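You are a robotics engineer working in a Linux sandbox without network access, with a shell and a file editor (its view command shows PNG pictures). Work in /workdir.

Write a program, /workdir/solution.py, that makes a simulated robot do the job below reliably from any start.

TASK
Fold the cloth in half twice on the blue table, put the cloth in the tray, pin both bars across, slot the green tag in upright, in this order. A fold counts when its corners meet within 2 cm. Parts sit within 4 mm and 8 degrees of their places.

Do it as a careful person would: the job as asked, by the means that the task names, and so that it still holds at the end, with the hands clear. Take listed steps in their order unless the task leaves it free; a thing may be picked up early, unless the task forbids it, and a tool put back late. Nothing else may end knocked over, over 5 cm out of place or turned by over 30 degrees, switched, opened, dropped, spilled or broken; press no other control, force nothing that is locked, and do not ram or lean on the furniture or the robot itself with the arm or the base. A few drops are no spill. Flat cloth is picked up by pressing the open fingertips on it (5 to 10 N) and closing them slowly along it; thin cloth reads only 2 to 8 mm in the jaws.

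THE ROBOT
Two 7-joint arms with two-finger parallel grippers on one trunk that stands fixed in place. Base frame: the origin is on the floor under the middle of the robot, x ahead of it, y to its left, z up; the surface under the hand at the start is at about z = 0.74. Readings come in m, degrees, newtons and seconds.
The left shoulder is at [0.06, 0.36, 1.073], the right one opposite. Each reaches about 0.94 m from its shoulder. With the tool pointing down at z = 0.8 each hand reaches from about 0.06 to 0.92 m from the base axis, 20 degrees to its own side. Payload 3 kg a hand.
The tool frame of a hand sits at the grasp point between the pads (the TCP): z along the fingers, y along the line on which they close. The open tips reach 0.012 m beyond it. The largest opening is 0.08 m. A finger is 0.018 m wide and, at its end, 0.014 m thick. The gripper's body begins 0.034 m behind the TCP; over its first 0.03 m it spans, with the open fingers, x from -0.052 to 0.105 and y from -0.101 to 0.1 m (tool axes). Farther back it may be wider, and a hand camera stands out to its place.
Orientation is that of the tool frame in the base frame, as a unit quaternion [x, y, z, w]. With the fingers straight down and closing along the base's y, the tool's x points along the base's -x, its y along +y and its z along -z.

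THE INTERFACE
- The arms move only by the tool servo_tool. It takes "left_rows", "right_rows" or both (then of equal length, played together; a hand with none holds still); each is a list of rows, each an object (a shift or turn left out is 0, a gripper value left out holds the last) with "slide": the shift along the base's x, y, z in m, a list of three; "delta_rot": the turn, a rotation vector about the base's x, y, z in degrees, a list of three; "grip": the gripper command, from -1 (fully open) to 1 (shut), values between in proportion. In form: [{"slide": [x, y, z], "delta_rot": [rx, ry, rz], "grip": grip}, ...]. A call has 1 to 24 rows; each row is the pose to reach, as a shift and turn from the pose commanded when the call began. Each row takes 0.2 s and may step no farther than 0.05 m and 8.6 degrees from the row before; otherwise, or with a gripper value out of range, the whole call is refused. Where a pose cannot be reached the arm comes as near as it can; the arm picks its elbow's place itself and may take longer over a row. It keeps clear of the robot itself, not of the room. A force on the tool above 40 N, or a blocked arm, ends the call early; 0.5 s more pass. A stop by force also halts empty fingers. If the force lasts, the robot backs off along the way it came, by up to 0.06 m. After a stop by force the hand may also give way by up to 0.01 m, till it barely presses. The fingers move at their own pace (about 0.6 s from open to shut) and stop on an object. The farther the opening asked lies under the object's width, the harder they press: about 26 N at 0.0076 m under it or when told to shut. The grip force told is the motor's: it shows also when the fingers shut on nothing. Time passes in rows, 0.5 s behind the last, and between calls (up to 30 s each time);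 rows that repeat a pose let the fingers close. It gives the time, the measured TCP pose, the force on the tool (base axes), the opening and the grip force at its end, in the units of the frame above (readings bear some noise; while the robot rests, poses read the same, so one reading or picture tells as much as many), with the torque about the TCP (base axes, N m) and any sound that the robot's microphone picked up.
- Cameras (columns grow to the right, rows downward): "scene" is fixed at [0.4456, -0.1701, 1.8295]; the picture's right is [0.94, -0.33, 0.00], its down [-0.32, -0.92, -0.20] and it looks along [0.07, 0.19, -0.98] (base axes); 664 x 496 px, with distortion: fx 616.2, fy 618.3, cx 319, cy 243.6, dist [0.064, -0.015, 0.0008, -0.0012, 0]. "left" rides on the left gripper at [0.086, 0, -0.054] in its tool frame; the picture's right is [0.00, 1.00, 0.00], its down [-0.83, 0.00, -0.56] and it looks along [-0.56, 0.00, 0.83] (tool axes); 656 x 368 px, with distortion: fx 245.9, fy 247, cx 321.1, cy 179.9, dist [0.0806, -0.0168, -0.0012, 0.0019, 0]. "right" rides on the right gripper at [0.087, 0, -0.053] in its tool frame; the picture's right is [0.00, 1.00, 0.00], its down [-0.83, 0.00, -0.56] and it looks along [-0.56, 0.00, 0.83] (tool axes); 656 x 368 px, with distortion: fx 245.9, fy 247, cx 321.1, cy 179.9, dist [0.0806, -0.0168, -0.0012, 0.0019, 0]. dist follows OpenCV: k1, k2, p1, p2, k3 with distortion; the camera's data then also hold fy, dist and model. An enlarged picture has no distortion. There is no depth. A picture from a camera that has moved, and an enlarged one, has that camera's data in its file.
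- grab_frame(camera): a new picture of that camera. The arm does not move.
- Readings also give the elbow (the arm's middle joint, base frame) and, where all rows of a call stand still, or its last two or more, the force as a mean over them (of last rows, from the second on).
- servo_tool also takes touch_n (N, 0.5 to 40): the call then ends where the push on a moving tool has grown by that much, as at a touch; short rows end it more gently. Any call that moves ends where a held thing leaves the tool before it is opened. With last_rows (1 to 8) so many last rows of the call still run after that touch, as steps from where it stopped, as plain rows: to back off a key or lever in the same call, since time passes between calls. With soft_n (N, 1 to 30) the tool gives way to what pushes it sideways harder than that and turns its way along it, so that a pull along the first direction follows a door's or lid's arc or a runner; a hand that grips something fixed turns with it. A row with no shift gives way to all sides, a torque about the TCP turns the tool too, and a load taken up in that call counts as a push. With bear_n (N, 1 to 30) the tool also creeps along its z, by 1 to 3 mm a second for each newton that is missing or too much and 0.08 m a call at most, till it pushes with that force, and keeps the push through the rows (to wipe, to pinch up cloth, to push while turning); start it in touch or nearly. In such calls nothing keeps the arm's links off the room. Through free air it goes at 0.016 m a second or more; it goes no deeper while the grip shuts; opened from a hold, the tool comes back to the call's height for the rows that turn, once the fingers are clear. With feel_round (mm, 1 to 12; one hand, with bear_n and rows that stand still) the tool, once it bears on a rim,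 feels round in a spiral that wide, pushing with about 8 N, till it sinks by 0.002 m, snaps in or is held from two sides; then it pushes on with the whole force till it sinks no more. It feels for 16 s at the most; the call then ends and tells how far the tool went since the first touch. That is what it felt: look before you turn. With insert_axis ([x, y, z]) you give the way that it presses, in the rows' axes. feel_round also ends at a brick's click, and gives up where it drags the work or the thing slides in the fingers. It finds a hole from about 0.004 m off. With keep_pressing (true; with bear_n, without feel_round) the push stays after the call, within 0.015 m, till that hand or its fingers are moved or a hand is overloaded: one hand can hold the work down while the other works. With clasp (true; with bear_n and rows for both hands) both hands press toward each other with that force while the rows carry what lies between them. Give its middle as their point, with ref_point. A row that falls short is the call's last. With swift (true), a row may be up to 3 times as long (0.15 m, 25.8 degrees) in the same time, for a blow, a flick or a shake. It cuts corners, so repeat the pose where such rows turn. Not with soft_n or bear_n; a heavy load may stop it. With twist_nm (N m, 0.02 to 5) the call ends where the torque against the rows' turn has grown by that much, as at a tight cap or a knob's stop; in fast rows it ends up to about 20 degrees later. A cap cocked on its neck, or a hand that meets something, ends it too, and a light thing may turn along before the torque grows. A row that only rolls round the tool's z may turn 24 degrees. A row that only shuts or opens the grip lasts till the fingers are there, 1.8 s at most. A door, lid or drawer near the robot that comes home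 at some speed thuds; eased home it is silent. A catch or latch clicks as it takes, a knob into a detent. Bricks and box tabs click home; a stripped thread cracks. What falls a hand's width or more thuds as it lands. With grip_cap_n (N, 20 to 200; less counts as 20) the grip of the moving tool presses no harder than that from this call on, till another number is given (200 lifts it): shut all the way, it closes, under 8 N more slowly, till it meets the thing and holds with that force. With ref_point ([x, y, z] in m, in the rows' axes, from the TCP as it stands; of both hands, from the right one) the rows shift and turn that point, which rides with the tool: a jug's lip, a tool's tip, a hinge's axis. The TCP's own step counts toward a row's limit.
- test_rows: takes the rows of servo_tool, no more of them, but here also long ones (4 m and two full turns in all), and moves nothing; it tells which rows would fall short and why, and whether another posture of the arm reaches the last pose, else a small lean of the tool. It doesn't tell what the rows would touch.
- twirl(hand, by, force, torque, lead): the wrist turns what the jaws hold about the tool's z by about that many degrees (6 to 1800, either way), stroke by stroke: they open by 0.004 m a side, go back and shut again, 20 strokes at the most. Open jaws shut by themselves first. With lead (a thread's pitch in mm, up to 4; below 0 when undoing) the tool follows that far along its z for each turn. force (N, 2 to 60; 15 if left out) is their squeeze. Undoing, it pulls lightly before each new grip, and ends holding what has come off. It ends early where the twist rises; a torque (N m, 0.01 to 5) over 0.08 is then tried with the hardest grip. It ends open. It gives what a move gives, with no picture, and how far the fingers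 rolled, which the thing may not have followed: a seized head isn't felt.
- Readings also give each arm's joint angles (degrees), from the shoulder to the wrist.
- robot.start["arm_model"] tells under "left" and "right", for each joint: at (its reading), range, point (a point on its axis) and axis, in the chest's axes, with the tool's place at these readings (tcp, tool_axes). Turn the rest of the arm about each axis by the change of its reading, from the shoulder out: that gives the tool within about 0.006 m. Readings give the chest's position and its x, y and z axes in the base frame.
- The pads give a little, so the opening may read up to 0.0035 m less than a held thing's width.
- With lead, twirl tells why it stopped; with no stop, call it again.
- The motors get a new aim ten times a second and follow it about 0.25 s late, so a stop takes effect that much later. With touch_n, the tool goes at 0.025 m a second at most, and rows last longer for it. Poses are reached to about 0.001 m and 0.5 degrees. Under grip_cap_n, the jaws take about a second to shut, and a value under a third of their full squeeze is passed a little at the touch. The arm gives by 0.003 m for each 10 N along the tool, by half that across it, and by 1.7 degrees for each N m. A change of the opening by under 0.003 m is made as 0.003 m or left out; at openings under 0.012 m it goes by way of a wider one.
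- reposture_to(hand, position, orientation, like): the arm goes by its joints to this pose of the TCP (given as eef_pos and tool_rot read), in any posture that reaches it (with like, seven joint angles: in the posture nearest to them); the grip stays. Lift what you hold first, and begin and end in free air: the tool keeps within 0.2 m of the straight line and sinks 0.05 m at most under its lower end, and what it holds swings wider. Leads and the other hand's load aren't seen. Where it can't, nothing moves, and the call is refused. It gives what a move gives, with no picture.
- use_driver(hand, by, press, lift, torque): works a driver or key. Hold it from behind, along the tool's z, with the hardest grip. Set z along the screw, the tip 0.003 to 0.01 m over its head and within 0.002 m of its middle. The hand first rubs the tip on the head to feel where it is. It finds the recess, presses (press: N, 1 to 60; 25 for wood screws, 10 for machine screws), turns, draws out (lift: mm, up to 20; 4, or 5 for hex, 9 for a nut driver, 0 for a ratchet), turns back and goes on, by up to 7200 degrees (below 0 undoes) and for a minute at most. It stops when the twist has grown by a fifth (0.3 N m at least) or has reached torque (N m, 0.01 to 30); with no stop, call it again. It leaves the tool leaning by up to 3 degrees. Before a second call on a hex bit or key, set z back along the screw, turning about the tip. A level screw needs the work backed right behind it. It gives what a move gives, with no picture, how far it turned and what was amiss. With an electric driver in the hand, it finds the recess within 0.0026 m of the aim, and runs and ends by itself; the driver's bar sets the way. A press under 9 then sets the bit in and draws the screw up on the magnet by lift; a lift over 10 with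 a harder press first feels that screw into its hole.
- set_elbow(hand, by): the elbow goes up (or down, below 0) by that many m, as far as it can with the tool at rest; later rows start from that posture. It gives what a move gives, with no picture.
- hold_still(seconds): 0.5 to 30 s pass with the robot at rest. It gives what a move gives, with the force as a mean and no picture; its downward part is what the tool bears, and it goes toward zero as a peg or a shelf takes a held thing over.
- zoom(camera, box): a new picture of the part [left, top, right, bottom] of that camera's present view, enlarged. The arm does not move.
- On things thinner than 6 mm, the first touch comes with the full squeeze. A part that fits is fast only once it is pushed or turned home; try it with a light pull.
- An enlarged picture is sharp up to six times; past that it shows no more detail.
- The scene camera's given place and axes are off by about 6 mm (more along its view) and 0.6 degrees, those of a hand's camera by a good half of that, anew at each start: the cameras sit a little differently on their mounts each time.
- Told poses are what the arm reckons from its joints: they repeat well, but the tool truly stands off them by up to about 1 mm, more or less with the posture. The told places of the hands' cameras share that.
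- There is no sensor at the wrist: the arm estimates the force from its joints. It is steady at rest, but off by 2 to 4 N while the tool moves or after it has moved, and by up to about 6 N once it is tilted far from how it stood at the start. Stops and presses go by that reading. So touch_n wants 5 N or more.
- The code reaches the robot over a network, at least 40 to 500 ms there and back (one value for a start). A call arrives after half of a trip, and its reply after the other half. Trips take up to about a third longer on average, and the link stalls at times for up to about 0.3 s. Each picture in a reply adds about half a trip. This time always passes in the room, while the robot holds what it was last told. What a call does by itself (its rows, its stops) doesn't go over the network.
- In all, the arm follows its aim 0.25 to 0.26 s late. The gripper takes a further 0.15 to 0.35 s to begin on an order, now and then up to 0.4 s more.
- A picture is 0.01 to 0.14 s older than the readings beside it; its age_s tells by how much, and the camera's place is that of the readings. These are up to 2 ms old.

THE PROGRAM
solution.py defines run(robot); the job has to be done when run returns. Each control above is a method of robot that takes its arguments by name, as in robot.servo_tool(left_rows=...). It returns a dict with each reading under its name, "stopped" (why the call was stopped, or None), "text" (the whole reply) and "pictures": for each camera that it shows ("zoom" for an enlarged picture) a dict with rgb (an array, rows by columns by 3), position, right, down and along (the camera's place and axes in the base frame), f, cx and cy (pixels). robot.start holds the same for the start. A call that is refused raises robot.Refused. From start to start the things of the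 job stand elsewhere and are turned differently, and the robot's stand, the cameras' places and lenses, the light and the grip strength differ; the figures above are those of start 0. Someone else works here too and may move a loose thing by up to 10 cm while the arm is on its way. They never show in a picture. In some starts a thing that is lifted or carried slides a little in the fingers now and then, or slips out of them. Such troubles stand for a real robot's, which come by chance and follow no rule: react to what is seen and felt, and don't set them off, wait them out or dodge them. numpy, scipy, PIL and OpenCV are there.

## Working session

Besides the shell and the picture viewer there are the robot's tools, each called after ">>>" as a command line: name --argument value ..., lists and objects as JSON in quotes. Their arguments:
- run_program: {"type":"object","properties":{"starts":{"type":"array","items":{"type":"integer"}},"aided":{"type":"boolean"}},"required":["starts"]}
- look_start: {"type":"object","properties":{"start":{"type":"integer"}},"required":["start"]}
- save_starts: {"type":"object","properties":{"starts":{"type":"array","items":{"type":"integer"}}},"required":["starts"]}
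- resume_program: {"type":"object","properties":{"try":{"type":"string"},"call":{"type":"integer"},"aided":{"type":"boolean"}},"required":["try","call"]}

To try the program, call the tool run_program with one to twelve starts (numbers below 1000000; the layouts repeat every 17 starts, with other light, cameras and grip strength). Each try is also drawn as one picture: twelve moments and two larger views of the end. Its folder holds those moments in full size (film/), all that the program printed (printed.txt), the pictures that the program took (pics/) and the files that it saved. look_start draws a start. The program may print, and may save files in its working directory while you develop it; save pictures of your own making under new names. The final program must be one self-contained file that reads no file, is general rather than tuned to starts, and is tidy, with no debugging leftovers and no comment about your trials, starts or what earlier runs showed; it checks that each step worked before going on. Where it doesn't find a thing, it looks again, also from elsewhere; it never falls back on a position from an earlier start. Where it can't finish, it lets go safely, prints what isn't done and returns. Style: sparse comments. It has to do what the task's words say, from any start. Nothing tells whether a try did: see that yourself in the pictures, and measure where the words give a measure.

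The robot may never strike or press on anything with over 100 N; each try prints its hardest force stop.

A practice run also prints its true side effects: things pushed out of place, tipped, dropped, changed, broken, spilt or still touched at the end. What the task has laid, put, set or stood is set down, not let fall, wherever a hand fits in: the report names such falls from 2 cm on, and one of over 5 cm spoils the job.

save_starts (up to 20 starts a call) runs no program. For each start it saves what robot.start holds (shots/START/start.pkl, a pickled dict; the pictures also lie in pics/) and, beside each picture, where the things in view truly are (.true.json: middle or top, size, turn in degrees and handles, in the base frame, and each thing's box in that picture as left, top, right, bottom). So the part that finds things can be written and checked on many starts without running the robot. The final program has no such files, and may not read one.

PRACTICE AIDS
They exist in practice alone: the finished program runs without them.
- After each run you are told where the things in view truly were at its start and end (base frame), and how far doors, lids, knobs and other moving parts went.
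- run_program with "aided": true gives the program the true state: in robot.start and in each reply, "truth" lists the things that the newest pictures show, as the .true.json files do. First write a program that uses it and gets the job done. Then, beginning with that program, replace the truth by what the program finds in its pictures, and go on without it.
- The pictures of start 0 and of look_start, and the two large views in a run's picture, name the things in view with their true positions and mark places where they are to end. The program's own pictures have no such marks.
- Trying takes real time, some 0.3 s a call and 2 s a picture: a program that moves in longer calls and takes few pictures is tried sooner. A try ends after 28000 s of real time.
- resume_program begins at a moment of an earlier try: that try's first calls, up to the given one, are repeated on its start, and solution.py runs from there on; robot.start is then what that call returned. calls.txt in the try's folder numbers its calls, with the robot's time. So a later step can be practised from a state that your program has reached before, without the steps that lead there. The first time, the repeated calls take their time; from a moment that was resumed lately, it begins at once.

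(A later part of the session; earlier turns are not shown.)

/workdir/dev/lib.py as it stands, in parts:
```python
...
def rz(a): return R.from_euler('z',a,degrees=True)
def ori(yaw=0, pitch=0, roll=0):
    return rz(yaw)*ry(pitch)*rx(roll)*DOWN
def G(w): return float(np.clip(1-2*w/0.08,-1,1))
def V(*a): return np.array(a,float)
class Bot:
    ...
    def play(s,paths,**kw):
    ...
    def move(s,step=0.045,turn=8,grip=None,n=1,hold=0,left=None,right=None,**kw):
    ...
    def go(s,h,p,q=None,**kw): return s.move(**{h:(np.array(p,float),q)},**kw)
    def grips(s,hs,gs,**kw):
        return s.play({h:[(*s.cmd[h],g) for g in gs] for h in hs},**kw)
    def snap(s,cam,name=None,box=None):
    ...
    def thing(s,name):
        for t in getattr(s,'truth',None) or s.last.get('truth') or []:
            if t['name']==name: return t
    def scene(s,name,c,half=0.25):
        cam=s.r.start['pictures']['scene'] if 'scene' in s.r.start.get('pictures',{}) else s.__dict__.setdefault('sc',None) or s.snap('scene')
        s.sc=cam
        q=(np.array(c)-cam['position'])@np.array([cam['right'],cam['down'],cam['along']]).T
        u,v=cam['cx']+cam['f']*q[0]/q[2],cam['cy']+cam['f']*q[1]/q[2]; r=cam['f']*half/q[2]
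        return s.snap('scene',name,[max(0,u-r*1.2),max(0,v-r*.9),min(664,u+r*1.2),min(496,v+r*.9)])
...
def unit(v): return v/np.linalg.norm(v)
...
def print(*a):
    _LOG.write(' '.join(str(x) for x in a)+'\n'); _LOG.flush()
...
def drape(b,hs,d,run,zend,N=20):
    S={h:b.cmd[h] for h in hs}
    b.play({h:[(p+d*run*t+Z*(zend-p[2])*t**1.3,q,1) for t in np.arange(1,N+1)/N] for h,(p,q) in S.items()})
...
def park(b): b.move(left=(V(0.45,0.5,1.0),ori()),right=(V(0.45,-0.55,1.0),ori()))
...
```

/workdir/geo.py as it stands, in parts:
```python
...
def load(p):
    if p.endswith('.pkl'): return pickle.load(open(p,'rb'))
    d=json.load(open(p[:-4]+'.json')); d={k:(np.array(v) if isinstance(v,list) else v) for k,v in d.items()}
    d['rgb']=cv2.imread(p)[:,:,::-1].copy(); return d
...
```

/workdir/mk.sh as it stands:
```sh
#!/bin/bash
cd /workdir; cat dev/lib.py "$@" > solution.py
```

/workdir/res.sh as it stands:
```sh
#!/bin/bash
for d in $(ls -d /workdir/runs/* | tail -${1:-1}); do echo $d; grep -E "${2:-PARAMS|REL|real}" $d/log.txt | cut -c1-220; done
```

```bash
cd /workdir && cat dev/e4.py && cat dev/e10.py && cat dev/e11.py && cat geo.py
```

```text
def run(robot):
    b=Bot(robot); t0=time.time()
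    c=corners(b)
    L=(c['nl']+c['fl'])/2; Rr=(c['nr']+c['fr'])/2
    ey=unit(L-Rr); ex=V(ey[1],-ey[0],0); yaw=np.degrees(np.arctan2(ex[1],ex[0]))
    H=('left','right')
    pinch(b,{'left':(L-ey*0.03,ori(yaw+90)),'right':(Rr+ey*0.03,ori(yaw-90))})
    for h in H: b.snap(h,'pinch')
    b.move(**{h:(b.cmd[h][0]+Z*0.125,None) for h in H},step=0.012)
    b.move(**{h:(b.cmd[h][0]+ex*0.03,None) for h in H},step=0.012)
    for h in H: b.snap(h,'hang')
    drape(b,H,-ex,0.15,0.76)
    for h in H: b.snap(h,'end')
    b.grips(H,[G(0.04)]*4)
    b.move(**{h:(b.cmd[h][0]+Z*0.06,None) for h in H},step=0.02)
    park(b)
    b.scene('scene',[0.5,-0.13,0.74],0.22); gaps(b)
    c=np.array(b.thing('cloth')['own_corners']); c[:,2]=0.74
    l=c[c[:,1]>c[:,1].mean()].mean(0); r=c[c[:,1]<c[:,1].mean()].mean(0)
    ey=unit(l-r); ex=V(ey[1],-ey[0],0); yaw=np.degrees(np.arctan2(ex[1],ex[0]))
    h='left'
    pinch(b,{h:((l+r)/2-ex*0.06,ori(yaw))})
    b.snap(h,'pinch2')
    b.go('right',V(0.45,-0.38,0.88),ori(90,-30))
    b.go(h,b.cmd[h][0]+Z*0.175,step=0.012)
    b.go(h,b.cmd[h][0]-ey*0.06,step=0.012)
    b.snap(h,'hang2'); b.snap('right','hang2')
    drape(b,[h],ey,0.20,0.765,24)
    b.snap(h,'end2')
    b.grips([h],[G(0.04)]*4)
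    b.go(h,b.cmd[h][0]+Z*0.06,step=0.02)
    park(b)
    b.scene('scene',[0.5,-0.1,0.74],0.15); gaps(b)
    print('real',time.time()-t0)
def bars(b):
    return sorted([t for t in b.truth if t['name']=='keeper bar'],key=lambda t:t['centre'][0])
def lay(b,g):
    b.snap('scene'); h='right'
    t=bars(b)[0]; u=V(np.cos(np.radians(t['yaw'])),np.sin(np.radians(t['yaw'])),0); u*=np.sign(u[1])
    c=np.array(b.thing('cloth')['own_corners']); c[:,2]=0.74
    l=c[[0,3]].mean(0); r=c[[1,2]].mean(0); m=(l+r)/2
    ey=unit(l-r); ex=V(ey[1],-ey[0],0); yaw=np.degrees(np.arctan2(ex[1],ex[0]))
    p=V(*t['centre'][:2],0.7545)-u*0.06; q=ori(np.degrees(np.arctan2(-u[1],-u[0])))
    b.go(h,p+Z*0.08,q,grip=G(0.05)); b.go(h,p,step=0.02); b.grips([h],[1],grip_cap_n=60)
    b.go(h,p+Z*0.04,step=0.02); e=m+ex*(0.012+0.185)+Z*0.0145
    b.go(h,e+Z*0.04,ori(yaw)); b.go(h,e+Z*0.0005,step=0.01); b.grips([h],[G(0.05)]); b.go(h,e+Z*0.1)
    T={'left':(l-ey*0.03-ex*0.105+Z*0.0135,ori(yaw+90)),'right':(r+ey*0.03-ex*0.105+Z*0.0135,ori(yaw-90))}
    b.move(**{h:(p+Z*0.08,q) for h,(p,q) in T.items()},grip=G(0.05))
    b.move(**{h:(p+Z*0.001,q) for h,(p,q) in T.items()},step=0.015)
    b.grips(H,[G(0.05*(1-i/6)) for i in range(7)],grip_cap_n=40)
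    rel(b,'tube',m)
    b.move(**{h:(b.cmd[h][0]+Z*0.16+ex*0.1,None) for h in H},step=0.012)
    shift(b,ex*0.19,step=0.02,hold=2)
    rel(b,'hang1',m)
    drape(b,H,-ex,0.15,0.762)
    rel(b,'end1',m)
    b.grips(H,[G(0.04)]*2); shift(b,Z*0.08,step=0.025)
    b.move(left=(V(0.45,0.2,0.95),ori(-90,0)),right=(e+Z*0.1,ori(yaw)))
    rel(b,'over',m,'right')
def rod(b,g):
    h='right'; b.snap(h)
    t=bars(b)[0]; print(t); u=V(np.cos(np.radians(t['yaw'])),np.sin(np.radians(t['yaw'])),0); u*=np.sign(u[0]); ey=V(-u[1],u[0],0)
    p=V(*t['centre'][:2],0.7545)+u*0.075; q=ori(np.degrees(np.arctan2(u[1],u[0])))
    b.go(h,p+Z*0.08,q,grip=G(0.05)); b.go(h,p,step=0.02); b.grips([h],[1],grip_cap_n=60)
    b.go(h,p+Z*g('lift',0.19),step=0.012); d=ey*g('d2',-1)
    b.go(h,b.cmd[h][0]-u*0.12-d*0.09,step=0.015,hold=3); o=b.cmd[h][0]*V(1,1,0)+Z*0.74-u*0.1
    rel(b,'hang2',o,h); rel(b,'hang2',o)
    drape(b,[h],d,g('run',0.175),0.759,24)
    rel(b,'end2',o,h)
    b.go(h,b.cmd[h][0]+Z*0.016,step=0.01) if g('raise_') else None
    p=b.cmd[h][0]
    b.go(h,p+u*0.04,step=0.01)
    b.go(h,p+u*0.16+Z*0.03,step=0.01)
    rel(b,'out',o,h)
def run(robot):
    b=Bot(robot); t0=time.time(); P=popq(); g=P.get
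    if not g('skip'): lay(b,g)
    rod(b,g)
    print('real',time.time()-t0)
def bars(b):
    return sorted([t for t in b.truth if t['name']=='keeper bar'],key=lambda t:t['centre'][0])
def score(b,name,u,d):
    b.snap('right'); c=b.thing('cloth')
    if c is None: b.snap('left'); c=b.thing('cloth')
    k=np.array(c['own_corners']); g=max(np.linalg.norm(k[i]-k[j]) for i in range(4) for j in range(i))
    A=(k-k.mean(0))@np.array([u,-d,Z]).T*1000
    print('REL',name,A.round().astype(int).tolist(),'splay %.1f delta %.1f'%tuple(((A[0]+A[3]-A[1]-A[2])/2)[[0,2 if 'hang' in name else 1]]),'top',c['top_z'],'ctr',c['centre'],'maxgap %.0f'%(g*1000))
def run(robot):
    b=Bot(robot); t0=time.time(); P=popq(); g=P.get; ex=V(1,0,0); ey=V(0,1,0)
    m=(b.cmd['left'][0]+b.cmd['right'][0])/2; r=rz(g('dyaw',0))
    b.move(**{h:(m+r.apply(b.cmd[h][0]-m)+V(g('dx',0)-0.04,g('dy',0),-0.012),r*b.cmd[h][1]) for h in H},step=0.015,hold=2)
    drape(b,H,-ex,0.115,0.762,16)
    b.grips(H,[G(0.04)]*2); shift(b,Z*0.08,step=0.025)
    b.snap('left'); t=bars(b)[0]; rel(b,'over',V(*t['centre'][:2],0.74))
    h='right'; u=ex; p=V(*t['centre'][:2],0.7545)+u*0.085; q=ori(t['yaw'])
    b.move(left=(V(0.5,0.42,1.0),ori(-20)),right=(p+Z*0.08,q),grip=G(0.05))
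    b.go(h,p,step=0.02); b.grips([h],[1],grip_cap_n=60)
    b.go(h,p+Z*0.19,step=g('v',0.012))
    score(b,'hang',ex,-ey)
    u=-ey; d=-ex; q=ori(-90)
    b.go(h,V(0.64,-0.26,0.945),q,step=0.02,turn=5,hold=2)
    drape(b,[h],d,g('run',0.19),0.759,24)
    score(b,'table',u,d)
    b.go(h,b.cmd[h][0]+Z*0.19-d*0.15,step=0.012)
    score(b,'hang',u,d)
    b.go(h,b.cmd[h][0]+Z*0.06,step=0.02)
    b.go(h,V(0.635,0.215-0.135,1.0),step=0.02,hold=2); b.go(h,V(0.635,0.215-0.135,0.955),ori(-90,-9),step=0.015)
    drape(b,[h],d,0.175,0.7985,24)
    score(b,'tray',u,d)
    b.go(h,b.cmd[h][0]+(u+Z*0.158)*0.17,step=0.008)
    score(b,'out',u,d)
    b.go(h,V(0.5,-0.25,0.9),ori(-90)); b.scene('scene',[0.545,0.215,0.74],0.15)
    print('real',time.time()-t0)
import numpy as np, cv2, pickle, json
def load(p):
    if p.endswith('.pkl'): return pickle.load(open(p,'rb'))
    d=json.load(open(p[:-4]+'.json')); d={k:(np.array(v) if isinstance(v,list) else v) for k,v in d.items()}
    d['rgb']=cv2.imread(p)[:,:,::-1].copy(); return d
def axes(c): return np.array([c['right'],c['down'],c['along']],float)
def project(c,P):
    q=(np.asarray(P,float)-c['position'])@axes(c).T
    x,y=q[...,0]/q[...,2],q[...,1]/q[...,2]
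    if c.get('dist') is not None:
        k1,k2,p1,p2,k3=c['dist']; r=x*x+y*y; g=1+r*(k1+r*(k2+r*k3))
        x,y=x*g+2*p1*x*y+p2*(r+2*x*x), y*g+p1*(r+2*y*y)+2*p2*x*y
    return np.stack([c['cx']+c['f']*x,c['cy']+c.get('fy',c['f'])*y],-1)
def ray(c,uv):
    uv=np.asarray(uv,float)
    K=np.array([[c['f'],0,c['cx']],[0,c.get('fy',c['f']),c['cy']],[0,0,1]])
    d=np.array(c.get('dist',[0]*5),float)
    n=cv2.undistortPointsIter(uv.reshape(-1,1,2),K,d,None,None,(3,50,1e-9)).reshape(uv.shape)
    return np.concatenate([n,np.ones(n.shape[:-1]+(1,))],-1)@axes(c)
def unproject(c,uv,z):
    d=ray(c,uv); return c['position']+d*((z-c['position'][2])/d[...,2])[...,None]
def top(c,x0,x1,y0,y1,z,res,grid=0.01):
    xs=np.arange(x1,x0,-res); ys=np.arange(y1,y0,-res)
    X,Y=np.meshgrid(xs,ys,indexing='ij')
    uv=project(c,np.stack([X,Y,np.full_like(X,z)],-1)).astype(np.float32)
    im=cv2.remap(np.ascontiguousarray(c['rgb'][:,:,::-1]),uv[...,0],uv[...,1],cv2.INTER_CUBIC)
    if grid:
        for x in np.arange(np.ceil(x0/grid)*grid,x1,grid):
            r=int(round((x1-x)/res)); cv2.line(im,(0,r),(12,r),(0,0,255),1); cv2.putText(im,f'{x:.2f}',(12,r+4),0,0.35,(0,0,255))
            for y in np.arange(np.ceil(y0/grid)*grid,y1,grid):
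                cv2.circle(im,(int(round((y1-y)/res)),r),1,(0,0,255),-1)
        for y in np.arange(np.ceil(y0/grid)*grid,y1,grid):
            r=int(round((y1-y)/res)); cv2.putText(im,f'{y:.2f}',(r-12,12),0,0.35,(0,0,255))
    return im
def tri(obs):
    A=np.zeros((3,3));b=np.zeros(3)
    for c,uv in obs:
        d=ray(c,uv);d/=np.linalg.norm(d);M=np.eye(3)-np.outer(d,d);A+=M;b+=M@c['position']
    return np.linalg.solve(A,b)
```

View /workdir/start0/pics/000_scene.png

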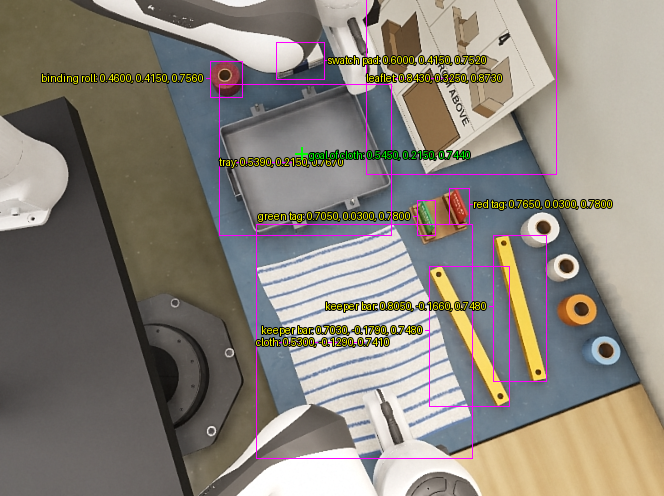

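```bash
cd /workdir && ls runs runs/024_start0 runs/024_start0/film && cat runs/024_start0/printed.txt | head -50; cat shots/0/pics/000_scene.true.json | python3 -c "
import json,sys
d=json.load(sys.stdin)
for t in (d if isinstance(d,list) else d.get('things',d)): print(t)"
```

```text
runs:
002_start0
003_start0
004_start0
005_start0
006_start0
007_start0
008_start0
009_start0
010_start0
011_start0
012_start0
013_start0
014_start0
015_start0
016_start0
017_start0
018_start0
019_start0
020_start0
021_start0
022_start0
023_start0
024_start0

runs/024_start0:
02_over.png
09_scene.pkl
09_scene.png
calls.txt
film
film.png
log.txt
pics
printed.txt
solution.py

runs/024_start0/film:
00_41s.png
01_47s.png
02_63s.png
03_68s.png
04_76s.png
05_90s.png
06_97s.png
07_108s.png
08_115s.png
09_121s.png
10_135s.png
11_135s.png
{'name': 'cloth', 'centre': [0.53, -0.129, 0.741], 'corners': [[0.395, 0.058, 0.741], [0.396, -0.302, 0.742], [0.656, -0.311, 0.741], [0.655, 0.049, 0.741]], 'top_z': 0.743, 'own_corners': [[0.395, 0.058, 0.741], [0.396, -0.302, 0.742], [0.656, -0.311, 0.741], [0.655, 0.049, 0.741]], 'lies_open': 1.0, 'box': [256, 224, 472, 458]}
{'name': 'blue table', 'top': [0.649, 0.315, 0.74], 'size': [1.31, 0.578], 'yaw': -90.0}
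{'name': 'tray', 'top': [0.545, 0.215, 0.744], 'size': [0.204, 0.254], 'yaw': -90.0}
{'name': 'keeper bar', 'centre': [0.703, -0.179, 0.748], 'size': [0.25, 0.022, 0.016], 'yaw': -86.0, 'tilt': 0, 'foot_top_z': [0.74, 0.756], 'box': [429, 266, 509, 406]}
{'name': 'keeper bar', 'centre': [0.805, -0.166, 0.748], 'size': [0.25, 0.022, 0.016], 'yaw': -99.0, 'tilt': 0, 'foot_top_z': [0.74, 0.756], 'box': [493, 235, 546, 381]}
{'name': 'green tag', 'centre': [0.705, 0.03, 0.78], 'size': [0.05, 0.004, 0.07], 'yaw': -90.0, 'tilt': 0, 'foot_top_z': [0.745, 0.815], 'box': [417, 200, 435, 235]}
{'name': 'tray', 'centre': [0.539, 0.215, 0.767], 'size': [0.244, 0.272, 0.055], 'yaw': -90.0, 'tilt': 0, 'foot_top_z': [0.74, 0.795], 'box': [219, 84, 391, 235]}
{'name': 'leaflet', 'centre': [0.843, 0.325, 0.873], 'size': [0.42, 0.193, 0.265], 'yaw': -90.0, 'tilt': 0, 'foot_top_z': [0.74, 1.005], 'box': [366, -19, 556, 174]}
{'name': 'swatch pad', 'centre': [0.6, 0.415, 0.752], 'size': [0.093, 0.053, 0.025], 'yaw': -180.0, 'tilt': 0, 'foot_top_z': [0.74, 0.765], 'box': [276, 42, 324, 79]}
{'name': 'binding roll', 'centre': [0.46, 0.415, 0.756], 'size': [0.054, 0.054, 0.032], 'yaw': 90.0, 'tilt': 0, 'foot_top_z': [0.74, 0.772], 'box': [210, 61, 242, 97]}
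{'name': 'red tag', 'centre': [0.765, 0.03, 0.78], 'size': [0.05, 0.004, 0.07], 'yaw': -90.0, 'tilt': 0, 'foot_top_z': [0.745, 0.815], 'box': [449, 188, 469, 224]}
{'name': 'brown mailer right inner wall', 'centre': [0.52, 0.514, 0.741], 'handles': [[0.52, 0.493, 0.741]], 'moves': 'turns', 'axis': [-1.0, 0.0, 0.0], 'pivot': [0.52, 0.542, 0.741], 'now': 0.0, 'shut_open': [90.0, 0.0]}
{'name': 'brown mailer right wall top', 'centre': [0.52, 0.545, 0.741], 'moves': 'turns', 'axis': [-1.0, 0.0, 0.0], 'pivot': [0.52, 0.549, 0.741], 'now': 0.0, 'shut_open': [90.0, 0.0]}
{'name': 'brown mailer right back ear', 'centre': [0.612, 0.582, 0.741], 'handles': [[0.608, 0.558, 0.741]], 'moves': 'turns', 'axis': [-1.0, 0.0, 0.0], 'pivot': [0.614, 0.61, 0.741], 'now': 0.0, 'shut_open': [90.0, 0.0]}
{'name': 'brown mailer right outer wall', 'centre': [0.52, 0.578, 0.741], 'moves': 'turns', 'axis': [-1.0, 0.0, 0.0], 'pivot': [0.52, 0.607, 0.741], 'now': 0.0, 'shut_open': [90.0, 0.0]}
```

```bash
cd /workdir && grep REL runs/023_start0/log.txt runs/024_start0/log.txt | cut -c1-260; cat > dev/p1.py <<'EOF'
H=('left','right'); EX=V(1,0,0); EY=V(0,1,0)
def ease(b,T,speed=0.03,turn=5,hold=0,grip=None,**kw):
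    n=2
    for h,(p,q) in T.items():
        p0,q0=b.cmd[h]; q=q0 if q is None else q
        n=max(n,int(np.ceil(1.57*np.linalg.norm(p-p0)/speed)),int(np.ceil(1.57*np.degrees((q*q0.inv()).magnitude())/turn)))
    ts=list(0.5-0.5*np.cos(np.pi*np.arange(1,n+1)/n))+[1]*hold; paths={}
    for h,(p,q) in T.items():
        p0,q0=b.cmd[h]; q=q0 if q is None else q; w=(q*q0.inv()).as_rotvec()
        paths[h]=[(p0+(p-p0)*t,R.from_rotvec(w*t)*q0,grip) for t in ts]
    return b.play(paths,**kw)
def shift(b,d,hs=H,**kw): b.move(**{h:(b.cmd[h][0]+d,None) for h in hs},**kw)
def bars(b): return sorted([t for t in b.truth if t['name']=='keeper bar'],key=lambda t:t['centre'][0])
def dirv(a): return V(np.cos(np.radians(a)),np.sin(np.radians(a)),0)
def ang(v): return float(np.degrees(np.arctan2(v[1],v[0])))
def flat(p,z=0.74): return V(p[0],p[1],z)
def K(b,cam='scene'):
    b.snap(cam); return np.array(b.thing('cloth')['own_corners'])
def score(b,name,u,d,cam='scene'):
    k=K(b,cam); c=b.thing('cloth'); g=max(np.linalg.norm(k[i]-k[j]) for i in range(4) for j in range(i))
    A=(k-k.mean(0))@np.array([u,-d,Z]).T*1000; o=(k.mean(0)-b.cmd['right'][0])@np.array([u,-d,Z]).T*1000
    print('REL',name,A.round().astype(int).tolist(),'splay %.1f delta %.1f'%tuple(((A[0]+A[3]-A[1]-A[2])/2)[[0,2 if 'hang' in name else 1]]),'from tcp',o.round(),'top',c['top_z'],'ctr',c['centre'],'GAP %.0f'%(g*1000))
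def pairs(name,k,o): print('REL',name,((k-o)*1000).round().astype(int).tolist(),'L',((k[0]-k[3])*1000).round(),'R',((k[1]-k[2])*1000).round())
def carry(b,mid,yaw,**kw):
    m=(b.cmd['left'][0]+b.cmd['right'][0])/2; r=rz(yaw-ang(b.cmd['left'][0]-b.cmd['right'][0])+90)
    ease(b,{h:(mid+r.apply(b.cmd[h][0]-m),r*b.cmd[h][1]) for h in H},**kw)
def first(b,g,O):
    k=K(b); c=k*V(1,1,0)+Z*0.74
    L=(c[0]+c[3])/2; Rr=(c[1]+c[2])/2; ey=unit(L-Rr); yaw=ang(ey)-90
    T={'left':(L-ey*0.03,ori(yaw+90)),'right':(Rr+ey*0.03,ori(yaw-90))}
    b.move(**{h:(p+Z*0.15,q) for h,(p,q) in T.items()},grip=G(0.04))
    b.move(**{h:(p+Z*0.022,q) for h,(p,q) in T.items()},step=0.03)
    for h in T: b.go(h,b.cmd[h][0]-V(0,0,0.014),step=0.002,touch_n=5)
    b.play({h:[(*b.cmd[h],G(0.04))]*3+[(*b.cmd[h],G(0.04*max(0,1-(i+1)/8))) for i in range(10)] for h in T},bear_n=5,grip_cap_n=40)
    shift(b,Z*0.13,step=0.012)
    carry(b,O+V(g('park',0.365)+0.15,-0.135,0.88),0,speed=0.02,hold=2)
    drape(b,H,-EX,0.15,0.76)
    b.grips(H,[G(0.04)]*2); shift(b,Z*0.1,step=0.025)
    k=K(b,'left'); pairs('fold1',k,O+Z*0.74); return k
def lay(b,g,O,k):
    h='right'; b.move(left=(O+V(0.45,0.2,1.0),None)); b.snap('scene')
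    t=bars(b)[0]; u=dirv(t['yaw']); u*=np.sign(u[1]); s=0.06
    p=flat(t['centre'],0.7545)-u*s; q=ori(ang(-u))
    b.go(h,p+Z*0.1,q,grip=G(0.05)); b.go(h,p,step=0.025); b.grips([h],[1],grip_cap_n=60)
    tip=V(k[:,0].max()+0.012,k[:,1].mean(),0.7545); e=tip+EX*(0.125+s)
    b.go(h,p+Z*0.1,step=0.025); b.go(h,e+Z*0.1,ori(0)); b.go(h,e+Z*0.0005,step=0.02); b.grips([h],[G(0.05)]); b.go(h,e+Z*0.1)
    return tip
def across(b,g,O,k,tip):
    l=flat(k[[0,3]].mean(0)); r=flat(k[[1,2]].mean(0)); ey=unit(l-r); ex=V(ey[1],-ey[0],0); yaw=ang(ex)
    T={'left':(l-ey*0.03-ex*0.105+Z*0.0145,ori(yaw+90)),'right':(r+ey*0.03-ex*0.105+Z*0.0145,ori(yaw-90))}
    b.move(**{h:(p+Z*0.08,q) for h,(p,q) in T.items()},grip=G(0.05))
    b.move(**{h:(p,q) for h,(p,q) in T.items()},step=0.02)
    b.grips(H,[G(0.05*(1-i/6)) for i in range(7)],grip_cap_n=40)
    ease(b,{h:(b.cmd[h][0]+Z*0.15+ex*0.08,None) for h in H},speed=0.018)
    carry(b,flat(tip,0.895)+EX*0.175+EY*g('dy',-0.012),g('dyaw',-2.5),speed=0.025,hold=2)
    drape(b,H,-EX,0.155,0.764)
    b.grips(H,[G(0.04)]*2); shift(b,Z*0.1,step=0.025)
    k=K(b,'left'); t=bars(b)[0]; pairs('across',k,flat(tip)); print('REL bar',t['centre'],t['yaw'],tip)
    l=k[[0,3]].mean(0); r=k[[1,2]].mean(0); print('REL strip off %.1f yaw %.2f len %.1f'%(((l+r)[1]/2-tip[1])*1000,ang(l-r)-90,np.linalg.norm(l-r)*1000))
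    return k
def hang(b,g,O,tip):
    h='right'; p=tip+EX*0.21
    b.move(left=(O+V(0.5,0.42,1.0),ori(0)),right=(p+Z*0.1,ori(0)),grip=G(0.05))
    b.go(h,p,step=0.025); b.grips([h],[1],grip_cap_n=60)
    ease(b,{h:(p+Z*0.2,None)},speed=0.015)
    score(b,'hang',-EX,-EY)
    ease(b,{h:(O+V(0.64,-0.27,0.955),ori(-90))},speed=0.025,turn=5,hold=2)
    score(b,'hang',EY,-EX)
def bardrape(b,g,name,floor):
    h='right'; u=EY; d=-EX; p,q=b.cmd[h]; N=24; zend=floor+0.0475; run=g('run',0.165)
    b.play({h:[(p+d*run*t+Z*(zend-p[2])*t**g('pw',1.3),q,1) for t in np.arange(1,N+1)/N]})
    score(b,name+'0',u,d)
    p=b.cmd[h][0]; r=R.from_rotvec(np.cross(Z,d)*g('roll',20),degrees=True); ax=p-Z*0.0065
    b.go(h,ax+r.apply(p-ax)+d*g('drag',0.02),r*q,step=0.004,turn=4)
    score(b,name+'1',u,d)
def run(robot):
    b=Bot(robot); t0=time.time(); P={}; g=P.get
    park(b); b.snap('scene'); O=flat([t for t in b.truth if t['name']=='tray' and 'top' in t][0]['top'],0)-V(0.545,0.215,0)
    k=first(b,g,O); tip=lay(b,g,O,k); k=across(b,g,O,k,tip); hang(b,g,O,tip)
    h='right'; u=EY; d=-EX
    bardrape(b,g,'table',0.74)
    b.go(h,flat(b.cmd[h][0],0.7585)-d*0.025,ori(-90),step=0.005,turn=4)
    score(b,'down',u,d)
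    ease(b,{h:(flat(b.cmd[h][0],1.0)-d*0.13,None)},speed=0.018)
    score(b,'hang',u,d)
    ease(b,{h:(O+V(0.645,0.215-0.135,1.0),None)},speed=0.03,hold=2); b.go(h,O+V(0.645,0.215-0.135,0.959),step=0.012)
    bardrape(b,g,'tray',0.744)
    b.go(h,flat(b.cmd[h][0],0.7985)-d*0.015,ori(-90,-9),step=0.005,turn=4)
    b.go(h,b.cmd[h][0]+(-u+Z*0.158)*0.16,step=0.008)
    b.go(h,O+V(0.5,-0.35,0.95),ori(-90)); score(b,'out',u,d); b.scene('scene',O+[0.545,0.215,0.74],0.15)
    print('real',time.time()-t0, b.last['time_s'])
EOF
./mk.sh dev/p1.py
```

```text
runs/023_start0/log.txt:REL tube [[3, 181, 1], [3, -172, 1], [9, -181, 2], [3, 171, 2]] top 0.757 maxgap 362
runs/023_start0/log.txt:REL hang1 [[176, 186, 48], [184, -172, 47], [190, -184, 50], [184, 174, 53]] top 0.916 maxgap 370
runs/023_start0/log.txt:REL end1 [[144, 182, 1], [145, -171, 1], [149, -182, 2], [144, 171, 3]] top 0.769 maxgap 364
runs/023_start0/log.txt:REL over [[144, 182, 1], [145, -171, 1], [149, -181, 2], [145, 170, 3]] top 0.769 maxgap 363
runs/023_start0/log.txt:REL hang2 [[31, 20, 37], [21, -16, 44], [31, -16, 39], [36, 27, 53]] top 0.954 maxgap 46
runs/023_start0/log.txt:REL hang2 [[32, 24, 37], [22, -11, 44], [31, -11, 39], [36, 28, 53]] top 0.954 maxgap 43
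runs/023_start0/log.txt:REL end2 [[33, -24, 1], [12, -58, 2], [25, -61, 1], [36, -36, 2]] top 0.773 maxgap 40
runs/023_start0/log.txt:REL out [[33, -24, 1], [12, -58, 2], [25, -61, 1], [36, -34, 2]] top 0.769 maxgap 40
runs/024_start0/log.txt:REL over [[3, 158, 1], [-26, -193, 1], [-20, -205, 2], [2, 146, 3]] top 0.77 maxgap 364
runs/024_start0/log.txt:REL hang [[1, 16, 12], [-11, -16, -16], [2, -22, -23], [8, 23, 29]] splay 9.0 delta 40.0 top 0.954 ctr [0.582, -0.128, 0.868] maxgap 69
runs/024_start0/log.txt:REL table [[7, 6, -1], [-14, -2, 1], [1, -4, -1], [7, 0, 1]] splay 13.0 delta 6.0 top 0.781 ctr [0.513, -0.093, 0.75] maxgap 22
runs/024_start0/log.txt:REL hang [[-2, 15, 12], [-6, -19, -15], [0, -21, -25], [8, 24, 29]] splay 6.0 delta 41.0 top 0.958 ctr [0.595, -0.086, 0.872] maxgap 72
runs/024_start0/log.txt:REL tray [[5, -3, -1], [-9, 6, 1], [-1, 16, -1], [4, -18, 2]] splay 9.5 delta -21.5 top 0.801 ctr [0.527, 0.261, 0.758] maxgap 34
runs/024_start0/log.txt:REL out [[5, -4, -1], [-9, 6, 1], [-1, 15, -1], [4, -18, 1]] splay 9.5 delta -21.5 top 0.798 ctr [0.527, 0.26, 0.755] maxgap 33
```

>>> run_program --starts '[0,1,2]' --aided true

```text
start 0: the program ran to its end; ended at 137 s after 60 calls; force stops 0; side effects: none; picture: runs/025_start0/film.png
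truly, at the start (base frame, m): cloth middle [0.53, -0.129, 0.741], its own corners [[0.395, 0.058, 0.741], [0.396, -0.302, 0.742], [0.656, -0.311, 0.741], [0.655, 0.049, 0.741]], 100% lying open; blue table top [0.649, 0.315, 0.74], turned -90.0 degrees; tray top [0.545, 0.215, 0.744], turned -90.0 degrees; keeper bar middle [0.703, -0.179, 0.748], turned -86.0 degrees; keeper bar middle [0.805, -0.166, 0.748], turned -99.0 degrees; green tag middle [0.705, 0.03, 0.78], turned -90.0 degrees; tray middle [0.539, 0.215, 0.767], turned -90.0 degrees; leaflet middle [0.843, 0.325, 0.873], turned -90.0 degrees; swatch pad middle [0.6, 0.415, 0.752], turned -180.0 degrees; binding roll middle [0.46, 0.415, 0.756], turned 90.0 degrees; red tag middle [0.765, 0.03, 0.78], turned -90.0 degrees; brown mailer right inner wall middle [0.52, 0.514, 0.741], turned to 0.0 degrees (shut 90.0, open 0.0); brown mailer right wall top middle [0.52, 0.545, 0.741], turned to 0.0 degrees (shut 90.0, open 0.0); brown mailer right back ear middle [0.612, 0.582, 0.741], turned to 0.0 degrees (shut 90.0, open 0.0); brown mailer right outer wall middle [0.52, 0.578, 0.741], turned to 0.0 degrees (shut 90.0, open 0.0)
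truly, at the end (base frame, m): cloth middle [0.482, -0.11, 0.709], its own corners [[0.46, -0.143, 0.642], [0.488, -0.118, 0.614], [0.459, -0.178, 0.614], [0.5, -0.151, 0.658]], 12% lying open; blue table top [0.649, 0.315, 0.74], turned -90.0 degrees; tray top [0.545, 0.215, 0.744], turned -90.0 degrees; keeper bar middle [0.542, 0.056, 0.775], turned -80.0 degrees; keeper bar middle [0.805, -0.166, 0.748], turned -99.0 degrees; green tag middle [0.705, 0.03, 0.78], turned -90.0 degrees; binding roll middle [0.46, 0.415, 0.756], turned 90.0 degrees; swatch pad middle [0.6, 0.415, 0.752], turned -180.0 degrees; brown mailer right inner wall middle [0.52, 0.514, 0.741], turned to 0.0 degrees (shut 90.0, open 0.0); brown mailer right wall top middle [0.52, 0.545, 0.741], turned to 0.0 degrees (shut 90.0, open 0.0); brown mailer right outer wall middle [0.52, 0.578, 0.741], turned to 0.0 degrees (shut 90.0, open 0.0); brown mailer right front ear middle [0.428, 0.582, 0.741], turned to -0.0 degrees (shut 90.0, open 0.0); brown mailer right back ear middle [0.612, 0.582, 0.741], turned to 0.0 degrees (shut 90.0, open 0.0); tray middle [0.539, 0.215, 0.767], turned -90.0 degrees; leaflet middle [0.843, 0.325, 0.873], turned -90.0 degrees; blue t-shirt middle [0.464, -0.744, 0.786], its own corners (two of the hem, then the upper outer ends) [[0.562, -0.786, 0.742], [0.53, -0.768, 0.741], [0.561, -0.704, 0.77], [0.56, -0.718, 0.744]], the middle of its top edge [0.405, -0.723, 0.819], 13% lying open
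truly, parts that move: brown mailer right inner wall turns from 90 (shut) to 0 (open) degrees: 0 at the start, 0 to 0 on the way, 0 at the end; brown mailer right wall top turns from 90 (shut) to 0 (open) degrees: 0 at the start, 0 to 0 on the way, 0 at the end; brown mailer right back ear turns from 90 (shut) to 0 (open) degrees: 0 at the start, 0 to 0 on the way, 0 at the end; brown mailer right outer wall turns from 90 (shut) to 0 (open) degrees: 0 at the start, 0 to 0 on the way, 0 at the end; brown mailer back wall turns from 90 (shut) to 0 (open) degrees: -0 at the start, -0 to -0 on the way, -0 at the end; brown mailer right lid wing turns from 90 (shut) to 0 (open) degrees: 0 at the start, 0 to 0 on the way, 0 at the end; brown mailer right front ear turns from 90 (shut) to 0 (open) degrees: -0 at the start, -0 to -0 on the way, -0 at the end; brown mailer front wall turns from 90 (shut) to 0 (open) degrees: 0 at the start, 0 to 0 on the way, 0 at the end

start 1: the program ran to its end; ended at 135 s after 60 calls; force stops 0; side effects: none; picture: runs/025_start1/film.png
truly, at the start (base frame, m): cloth middle [0.53, -0.129, 0.741], its own corners [[0.395, 0.058, 0.741], [0.396, -0.302, 0.742], [0.656, -0.311, 0.741], [0.655, 0.049, 0.741]], 100% lying open; blue table top [0.649, 0.315, 0.74], turned -90.0 degrees; tray top [0.545, 0.215, 0.744], turned -90.0 degrees; keeper bar middle [0.702, -0.175, 0.748], turned -90.0 degrees; keeper bar middle [0.801, -0.191, 0.748], turned -79.0 degrees; green tag middle [0.705, 0.03, 0.78], turned -90.0 degrees; tray middle [0.539, 0.215, 0.767], turned -90.0 degrees; leaflet middle [0.843, 0.325, 0.873], turned -90.0 degrees; red tag middle [0.765, 0.03, 0.78], turned -90.0 degrees; swatch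 pad middle [0.6, 0.415, 0.752], turned -180.0 degrees; binding roll middle [0.46, 0.415, 0.756], turned 90.0 degrees; label roll middle [0.898, -0.28, 0.76], turned 90.0 degrees; label roll middle [0.89, -0.205, 0.76], turned 90.0 degrees; label roll middle [0.898, -0.13, 0.76], turned 90.0 degrees; brown mailer right inner wall middle [0.52, 0.514, 0.741], turned to 0.0 degrees (shut 90.0, open 0.0); label roll middle [0.89, -0.055, 0.76], turned 90.0 degrees
truly, at the end (base frame, m): cloth middle [0.477, -0.116, 0.707], its own corners [[0.488, -0.185, 0.641], [0.464, -0.171, 0.613], [0.451, -0.158, 0.596], [0.496, -0.177, 0.658]], 12% lying open; blue table top [0.649, 0.315, 0.74], turned -90.0 degrees; tray top [0.545, 0.215, 0.744], turned -90.0 degrees; keeper bar middle [0.495, -0.2, 0.752], turned -83.0 degrees; keeper bar middle [0.801, -0.191, 0.748], turned -79.0 degrees; green tag middle [0.705, 0.03, 0.78], turned -90.0 degrees; binding roll middle [0.46, 0.415, 0.756], turned 90.0 degrees; swatch pad middle [0.6, 0.415, 0.752], turned -180.0 degrees; brown mailer right inner wall middle [0.52, 0.514, 0.741], turned to 0.0 degrees (shut 90.0, open 0.0); brown mailer right wall top middle [0.52, 0.545, 0.741], turned to 0.0 degrees (shut 90.0, open 0.0); brown mailer right outer wall middle [0.52, 0.578, 0.741], turned to 0.0 degrees (shut 90.0, open 0.0); brown mailer right back ear middle [0.612, 0.582, 0.741], turned to 0.0 degrees (shut 90.0, open 0.0); tray middle [0.539, 0.215, 0.767], turned -90.0 degrees; brown mailer right lid wing middle [0.706, 0.597, 0.741], turned to 0.0 degrees (shut 90.0, open 0.0); brown mailer middle [0.52, 0.71, 0.741], turned -90.0 degrees; leaflet middle [0.843, 0.325, 0.873], turned -90.0 degrees
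truly, parts that move: brown mailer right inner wall turns from 90 (shut) to 0 (open) degrees: 0 at the start, 0 to 0 on the way, 0 at the end; brown mailer right wall top turns from 90 (shut) to 0 (open) degrees: 0 at the start, 0 to 0 on the way, 0 at the end; brown mailer right outer wall turns from 90 (shut) to 0 (open) degrees: 0 at the start, 0 to 0 on the way, 0 at the end; brown mailer right back ear turns from 90 (shut) to 0 (open) degrees: 0 at the start, 0 to 0 on the way, 0 at the end; brown mailer back wall turns from 90 (shut) to 0 (open) degrees: -0 at the start, -0 to -0 on the way, -0 at the end; brown mailer right lid wing turns from 90 (shut) to 0 (open) degrees: 0 at the start, 0 to 0 on the way, 0 at the end; brown mailer right front ear turns from 90 (shut) to 0 (open) degrees: -0 at the start, -0 to -0 on the way, -0 at the end; brown mailer front wall turns from 90 (shut) to 0 (open) degrees: 0 at the start, 0 to 0 on the way, 0 at the end

start 2: the program ran to its end; ended at 154 s after 60 calls; force stops 0; side effects: none; picture: runs/025_start2/film.png
truly, at the start (base frame, m): cloth middle [0.58, -0.229, 0.741], its own corners [[0.445, -0.042, 0.741], [0.446, -0.402, 0.742], [0.706, -0.411, 0.741], [0.705, -0.051, 0.741]], 100% lying open; blue table top [0.699, 0.215, 0.74], turned -90.0 degrees; tray top [0.595, 0.115, 0.744], turned -90.0 degrees; keeper bar middle [0.741, -0.248, 0.748], turned -88.0 degrees; keeper bar middle [0.829, -0.295, 0.748], turned 100.0 degrees; green tag middle [0.755, -0.07, 0.78], turned -90.0 degrees; brown mailer front wall middle [0.477, 0.61, 0.741], turned to 0.0 degrees (shut 90.0, open 0.0); brown mailer right front ear middle [0.478, 0.482, 0.741], turned to -0.0 degrees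 (shut 90.0, open 0.0); brown mailer middle [0.57, 0.61, 0.741], turned -90.0 degrees; brown mailer left front ear middle [0.478, 0.739, 0.741], turned to -0.0 degrees (shut 90.0, open 0.0); brown mailer right outer wall middle [0.57, 0.478, 0.741], turned to 0.0 degrees (shut 90.0, open 0.0); brown mailer right wall top middle [0.57, 0.445, 0.741], turned to 0.0 degrees (shut 90.0, open 0.0); brown mailer left outer wall middle [0.57, 0.743, 0.741], turned to 0.0 degrees (shut 90.0, open 0.0); brown mailer right inner wall middle [0.57, 0.414, 0.741], turned to 0.0 degrees (shut 90.0, open 0.0); brown mailer back wall middle [0.663, 0.61, 0.741], turned to -0.0 degrees (shut 90.0, open 0.0); brown mailer left wall top middle [0.57, 0.775, 0.741], turned to 0.0 degrees (shut 90.0, open 0.0)
truly, at the end (base frame, m): cloth middle [0.595, -0.247, 0.745], its own corners [[0.589, -0.064, 0.741], [0.664, -0.41, 0.741], [0.665, -0.421, 0.742], [0.65, -0.072, 0.741]], 51% lying open; blue table top [0.699, 0.215, 0.74], turned -90.0 degrees; tray top [0.595, 0.115, 0.744], turned -90.0 degrees; keeper bar middle [0.726, -0.217, 0.748], turned -75.0 degrees; keeper bar middle [0.829, -0.295, 0.748], turned 100.0 degrees; green tag middle [0.755, -0.07, 0.78], turned -90.0 degrees; binding roll middle [0.51, 0.315, 0.756], turned 90.0 degrees; swatch pad middle [0.65, 0.315, 0.752], turned -180.0 degrees; tray middle [0.589, 0.115, 0.767], turned -90.0 degrees; leaflet middle [0.893, 0.225, 0.873], turned -90.0 degrees; blue t-shirt middle [0.514, -0.844, 0.786], its own corners (two of the hem, then the upper outer ends) [[0.612, -0.886, 0.742], [0.581, -0.868, 0.741], [0.611, -0.804, 0.77], [0.61, -0.818, 0.744]], the middle of its top edge [0.455, -0.823, 0.819], 13%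 lying open; label roll middle [0.948, -0.38, 0.76], turned 90.0 degrees
truly, parts that move: brown mailer front wall turns from 90 (shut) to 0 (open) degrees: 0 at the start, 0 to 0 on the way, 0 at the end; brown mailer right front ear turns from 90 (shut) to 0 (open) degrees: -0 at the start, -0 to -0 on the way, -0 at the end; brown mailer left front ear turns from 90 (shut) to 0 (open) degrees: -0 at the start, -0 to -0 on the way, -0 at the end; brown mailer right outer wall turns from 90 (shut) to 0 (open) degrees: 0 at the start, 0 to 0 on the way, 0 at the end; brown mailer right wall top turns from 90 (shut) to 0 (open) degrees: 0 at the start, 0 to 0 on the way, 0 at the end; brown mailer left outer wall turns from 90 (shut) to 0 (open) degrees: 0 at the start, 0 to 0 on the way, 0 at the end; brown mailer right inner wall turns from 90 (shut) to 0 (open) degrees: 0 at the start, 0 to 0 on the way, 0 at the end; brown mailer back wall turns from 90 (shut) to 0 (open) degrees: -0 at the start, -0 to -0 on the way, -0 at the end
```

```bash
cd /workdir; ./res.sh 3 'REL|real|>>|Error'
```

```text
/workdir/runs/025_start0
REL fold1 [[474, 51, 1], [475, -308, 1], [478, -317, 2], [474, 42, 3]] L [ 0.  9. -2.] R [-3.  9. -1.]
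REL across [[138, 144, 1], [33, -182, 1], [98, -197, 1], [112, 126, 3]] L [26. 18. -2.] R [-65.  15.   0.]
REL bar [0.616, -0.134, 0.748] 0.0 [ 0.49   -0.133   0.7545]
REL strip off -27.2 yaw -10.39 len 329.9
REL hang [[0, -9, 12], [25, 6, -17], [-25, -14, -21], [-1, 18, 27]] splay -0.5 delta 38.5 from tcp [ 122.    2. -157.] top 0.964 ctr [0.541, -0.134, 0.881] GAP 62
REL hang [[3, -8, 12], [24, 6, -17], [-28, -19, -21], [2, 20, 27]] splay 4.0 delta 38.5 from tcp [ 125.    1. -158.] top 0.964 ctr [0.639, -0.109, 0.881] GAP 69
REL table0 [[2, -8, 12], [24, 6, -17], [-28, -19, -21], [1, 20, 26]] splay 3.5 delta 12.5 from tcp [ 125.    1. -156.] top 0.798 ctr [0.475, -0.108, 0.714] GAP 68
REL table1 [[5, -17, 10], [30, 12, -18], [-30, -18, -18], [-4, 23, 26]] splay 1.0 delta 6.0 from tcp [ 123.   24. -155.] top 0.793 ctr [0.474, -0.108, 0.713] GAP 67
REL down [[5, -17, 10], [30, 11, -18], [-30, -18, -18], [-4, 23, 26]] splay 1.0 delta 6.5 from tcp [ 123.   -1. -126.] top 0.791 ctr [0.476, -0.108, 0.711] GAP 67
REL hang [[5, -17, 10], [30, 11, -18], [-30, -18, -18], [-4, 23, 26]] splay 1.0 delta 36.0 from tcp [ 123. -131. -368.] top 0.781 ctr [0.482, -0.11, 0.709] GAP 67
REL tray0 [[5, -17, 10], [30, 11, -18], [-30, -18, -18], [-4, 23, 26]] splay 1.0 delta 6.5 from tcp [-228.  -89. -261.] top 0.781 ctr [0.482, -0.11, 0.709] GAP 67
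REL tray1 [[5, -17, 10], [30, 11, -18], [-30, -18, -18], [-4, 23, 26]] splay 1.0 delta 6.5 from tcp [-228.  -67. -260.] top 0.781 ctr [0.482, -0.11, 0.709] GAP 67
REL out [[5, -17, 10], [30, 11, -18], [-30, -18, -18], [-4, 23, 26]] splay 1.0 delta 6.5 from tcp [ 202.  -23. -318.] top 0.781 ctr [0.482, -0.11, 0.709] GAP 67
real 264.8071436882019 136.5
/workdir/runs/025_start1
REL fold1 [[486, 46, 1], [472, -308, 1], [476, -318, 2], [486, 37, 3]] L [ 0.  9. -2.] R [-4. 10. -1.]
REL across [[131, 164, 1], [117, -185, 1], [93, -201, 1], [114, 119, 4]] L [17. 45. -3.] R [24. 16.  0.]
REL bar [0.622, -0.135, 0.748] 0.0 [ 0.498  -0.1358  0.7545]
REL strip off -26.0 yaw -2.99 len 335.0
REL hang [[-10, 14, 9], [-1, -14, -15], [16, -26, -27], [-5, 27, 32]] splay -15.0 delta 41.5 from tcp [  98.    0. -161.] top 0.964 ctr [0.555, -0.137, 0.879] GAP 82
REL hang [[-10, 14, 9], [-2, -14, -15], [15, -26, -26], [-5, 26, 32]] splay -14.0 delta 41.0 from tcp [  99.    0. -162.] top 0.963 ctr [0.637, -0.116, 0.878] GAP 80
REL table0 [[-10, 14, 9], [-1, -14, -15], [15, -26, -27], [-4, 27, 32]] splay -14.0 delta 40.5 from tcp [  98.   -1. -162.] top 0.796 ctr [0.471, -0.116, 0.711] GAP 82
REL table1 [[-12, 15, 14], [2, -12, -14], [15, -27, -31], [-4, 23, 31]] splay -16.5 delta 38.5 from tcp [  97.   20. -160.] top 0.793 ctr [0.468, -0.116, 0.711] GAP 82
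REL down [[-12, 13, 14], [2, -11, -14], [15, -24, -31], [-4, 21, 31]] splay -16.5 delta 34.5 from tcp [  97.   -3. -131.] top 0.771 ctr [0.468, -0.116, 0.707] GAP 79
REL hang [[-12, 13, 14], [2, -11, -14], [15, -24, -31], [-4, 21, 31]] splay -16.5 delta 45.0 from tcp [  98.  -71. -258.] top 0.78 ctr [0.477, -0.116, 0.707] GAP 79
REL tray0 [[-12, 13, 14], [2, -11, -14], [15, -24, -31], [-4, 21, 31]] splay -16.5 delta 34.5 from tcp [-253.   -5. -164.] top 0.78 ctr [0.477, -0.116, 0.707] GAP 79
REL tray1 [[-12, 13, 14], [2, -11, -14], [15, -24, -31], [-4, 21, 31]] splay -16.5 delta 34.5 from tcp [-253.   17. -164.] top 0.78 ctr [0.477, -0.116, 0.707] GAP 79
REL out [[-12, 13, 14], [2, -11, -14], [15, -24, -31], [-4, 21, 31]] splay -16.5 delta 34.5 from tcp [ 177.  -25. -323.] top 0.78 ctr [0.477, -0.116, 0.707] GAP 79
real 218.98559069633484 134.8
/workdir/runs/025_start2
REL fold1 [[473, 51, 1], [474, -308, 1], [478, -318, 2], [474, 42, 3]] L [-1.  9. -2.] R [-4. 10. -1.]
   >> ['heard: thud']
REL across [[49, 169, 1], [124, -177, 1], [125, -188, 2], [110, 161, 1]] L [-61.   8.   0.] R [-1. 11. -1.]
REL bar [0.728, -0.232, 0.748] -77.0 [ 0.54   -0.2333  0.7545]
REL strip off -8.5 yaw 7.38 len 350.4
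REL hang [[53, 178, 0], [-22, -168, 0], [-23, -179, 1], [-8, 170, 0]] splay 45.0 delta -0.5 from tcp [ 108.   -8. -213.] top 0.761 ctr [0.595, -0.247, 0.745] GAP 365
REL hang [[178, -53, 0], [-168, 22, 0], [-179, 23, 1], [170, 8, 0]] splay 347.5 delta -0.5 from tcp [ 128.  -48. -214.] top 0.761 ctr [0.595, -0.247, 0.745] GAP 365
REL table0 [[178, -53, 0], [-168, 22, 0], [-179, 23, 1], [170, 8, 0]] splay 347.5 delta -45.0 from tcp [128. 117. -46.] top 0.761 ctr [0.595, -0.247, 0.745] GAP 365
REL table1 [[178, -53, 0], [-168, 22, 0], [-179, 23, 1], [170, 8, 0]] splay 347.5 delta -45.0 from tcp [128. 139. -46.] top 0.761 ctr [0.595, -0.247, 0.745] GAP 365
REL down [[178, -53, 0], [-168, 22, 0], [-179, 23, 1], [170, 8, 0]] splay 347.5 delta -45.0 from tcp [128. 114. -17.] top 0.761 ctr [0.595, -0.247, 0.745] GAP 365
REL hang [[178, -53, 0], [-168, 22, 0], [-179, 23, 1], [170, 8, 0]] splay 347.5 delta -0.5 from tcp [ 128.  -16. -259.] top 0.761 ctr [0.595, -0.247, 0.745] GAP 365
REL tray0 [[178, -53, 0], [-168, 22, 0], [-179, 23, 1], [170, 8, 0]] splay 347.5 delta -45.0 from tcp [-222.  112.  -50.] top 0.761 ctr [0.595, -0.247, 0.745] GAP 365
REL tray1 [[178, -53, 0], [-168, 22, 0], [-179, 23, 1], [170, 8, 0]] splay 347.5 delta -45.0 from tcp [-222.  134.  -50.] top 0.761 ctr [0.595, -0.247, 0.745] GAP 365
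REL out [[178, -53, 0], [-168, 22, 0], [-179, 23, 1], [170, 8, 0]] splay 347.5 delta -45.0 from tcp [ 208.   92. -209.] top 0.761 ctr [0.595, -0.247, 0.745] GAP 365
real 183.85373997688293 152.3
```

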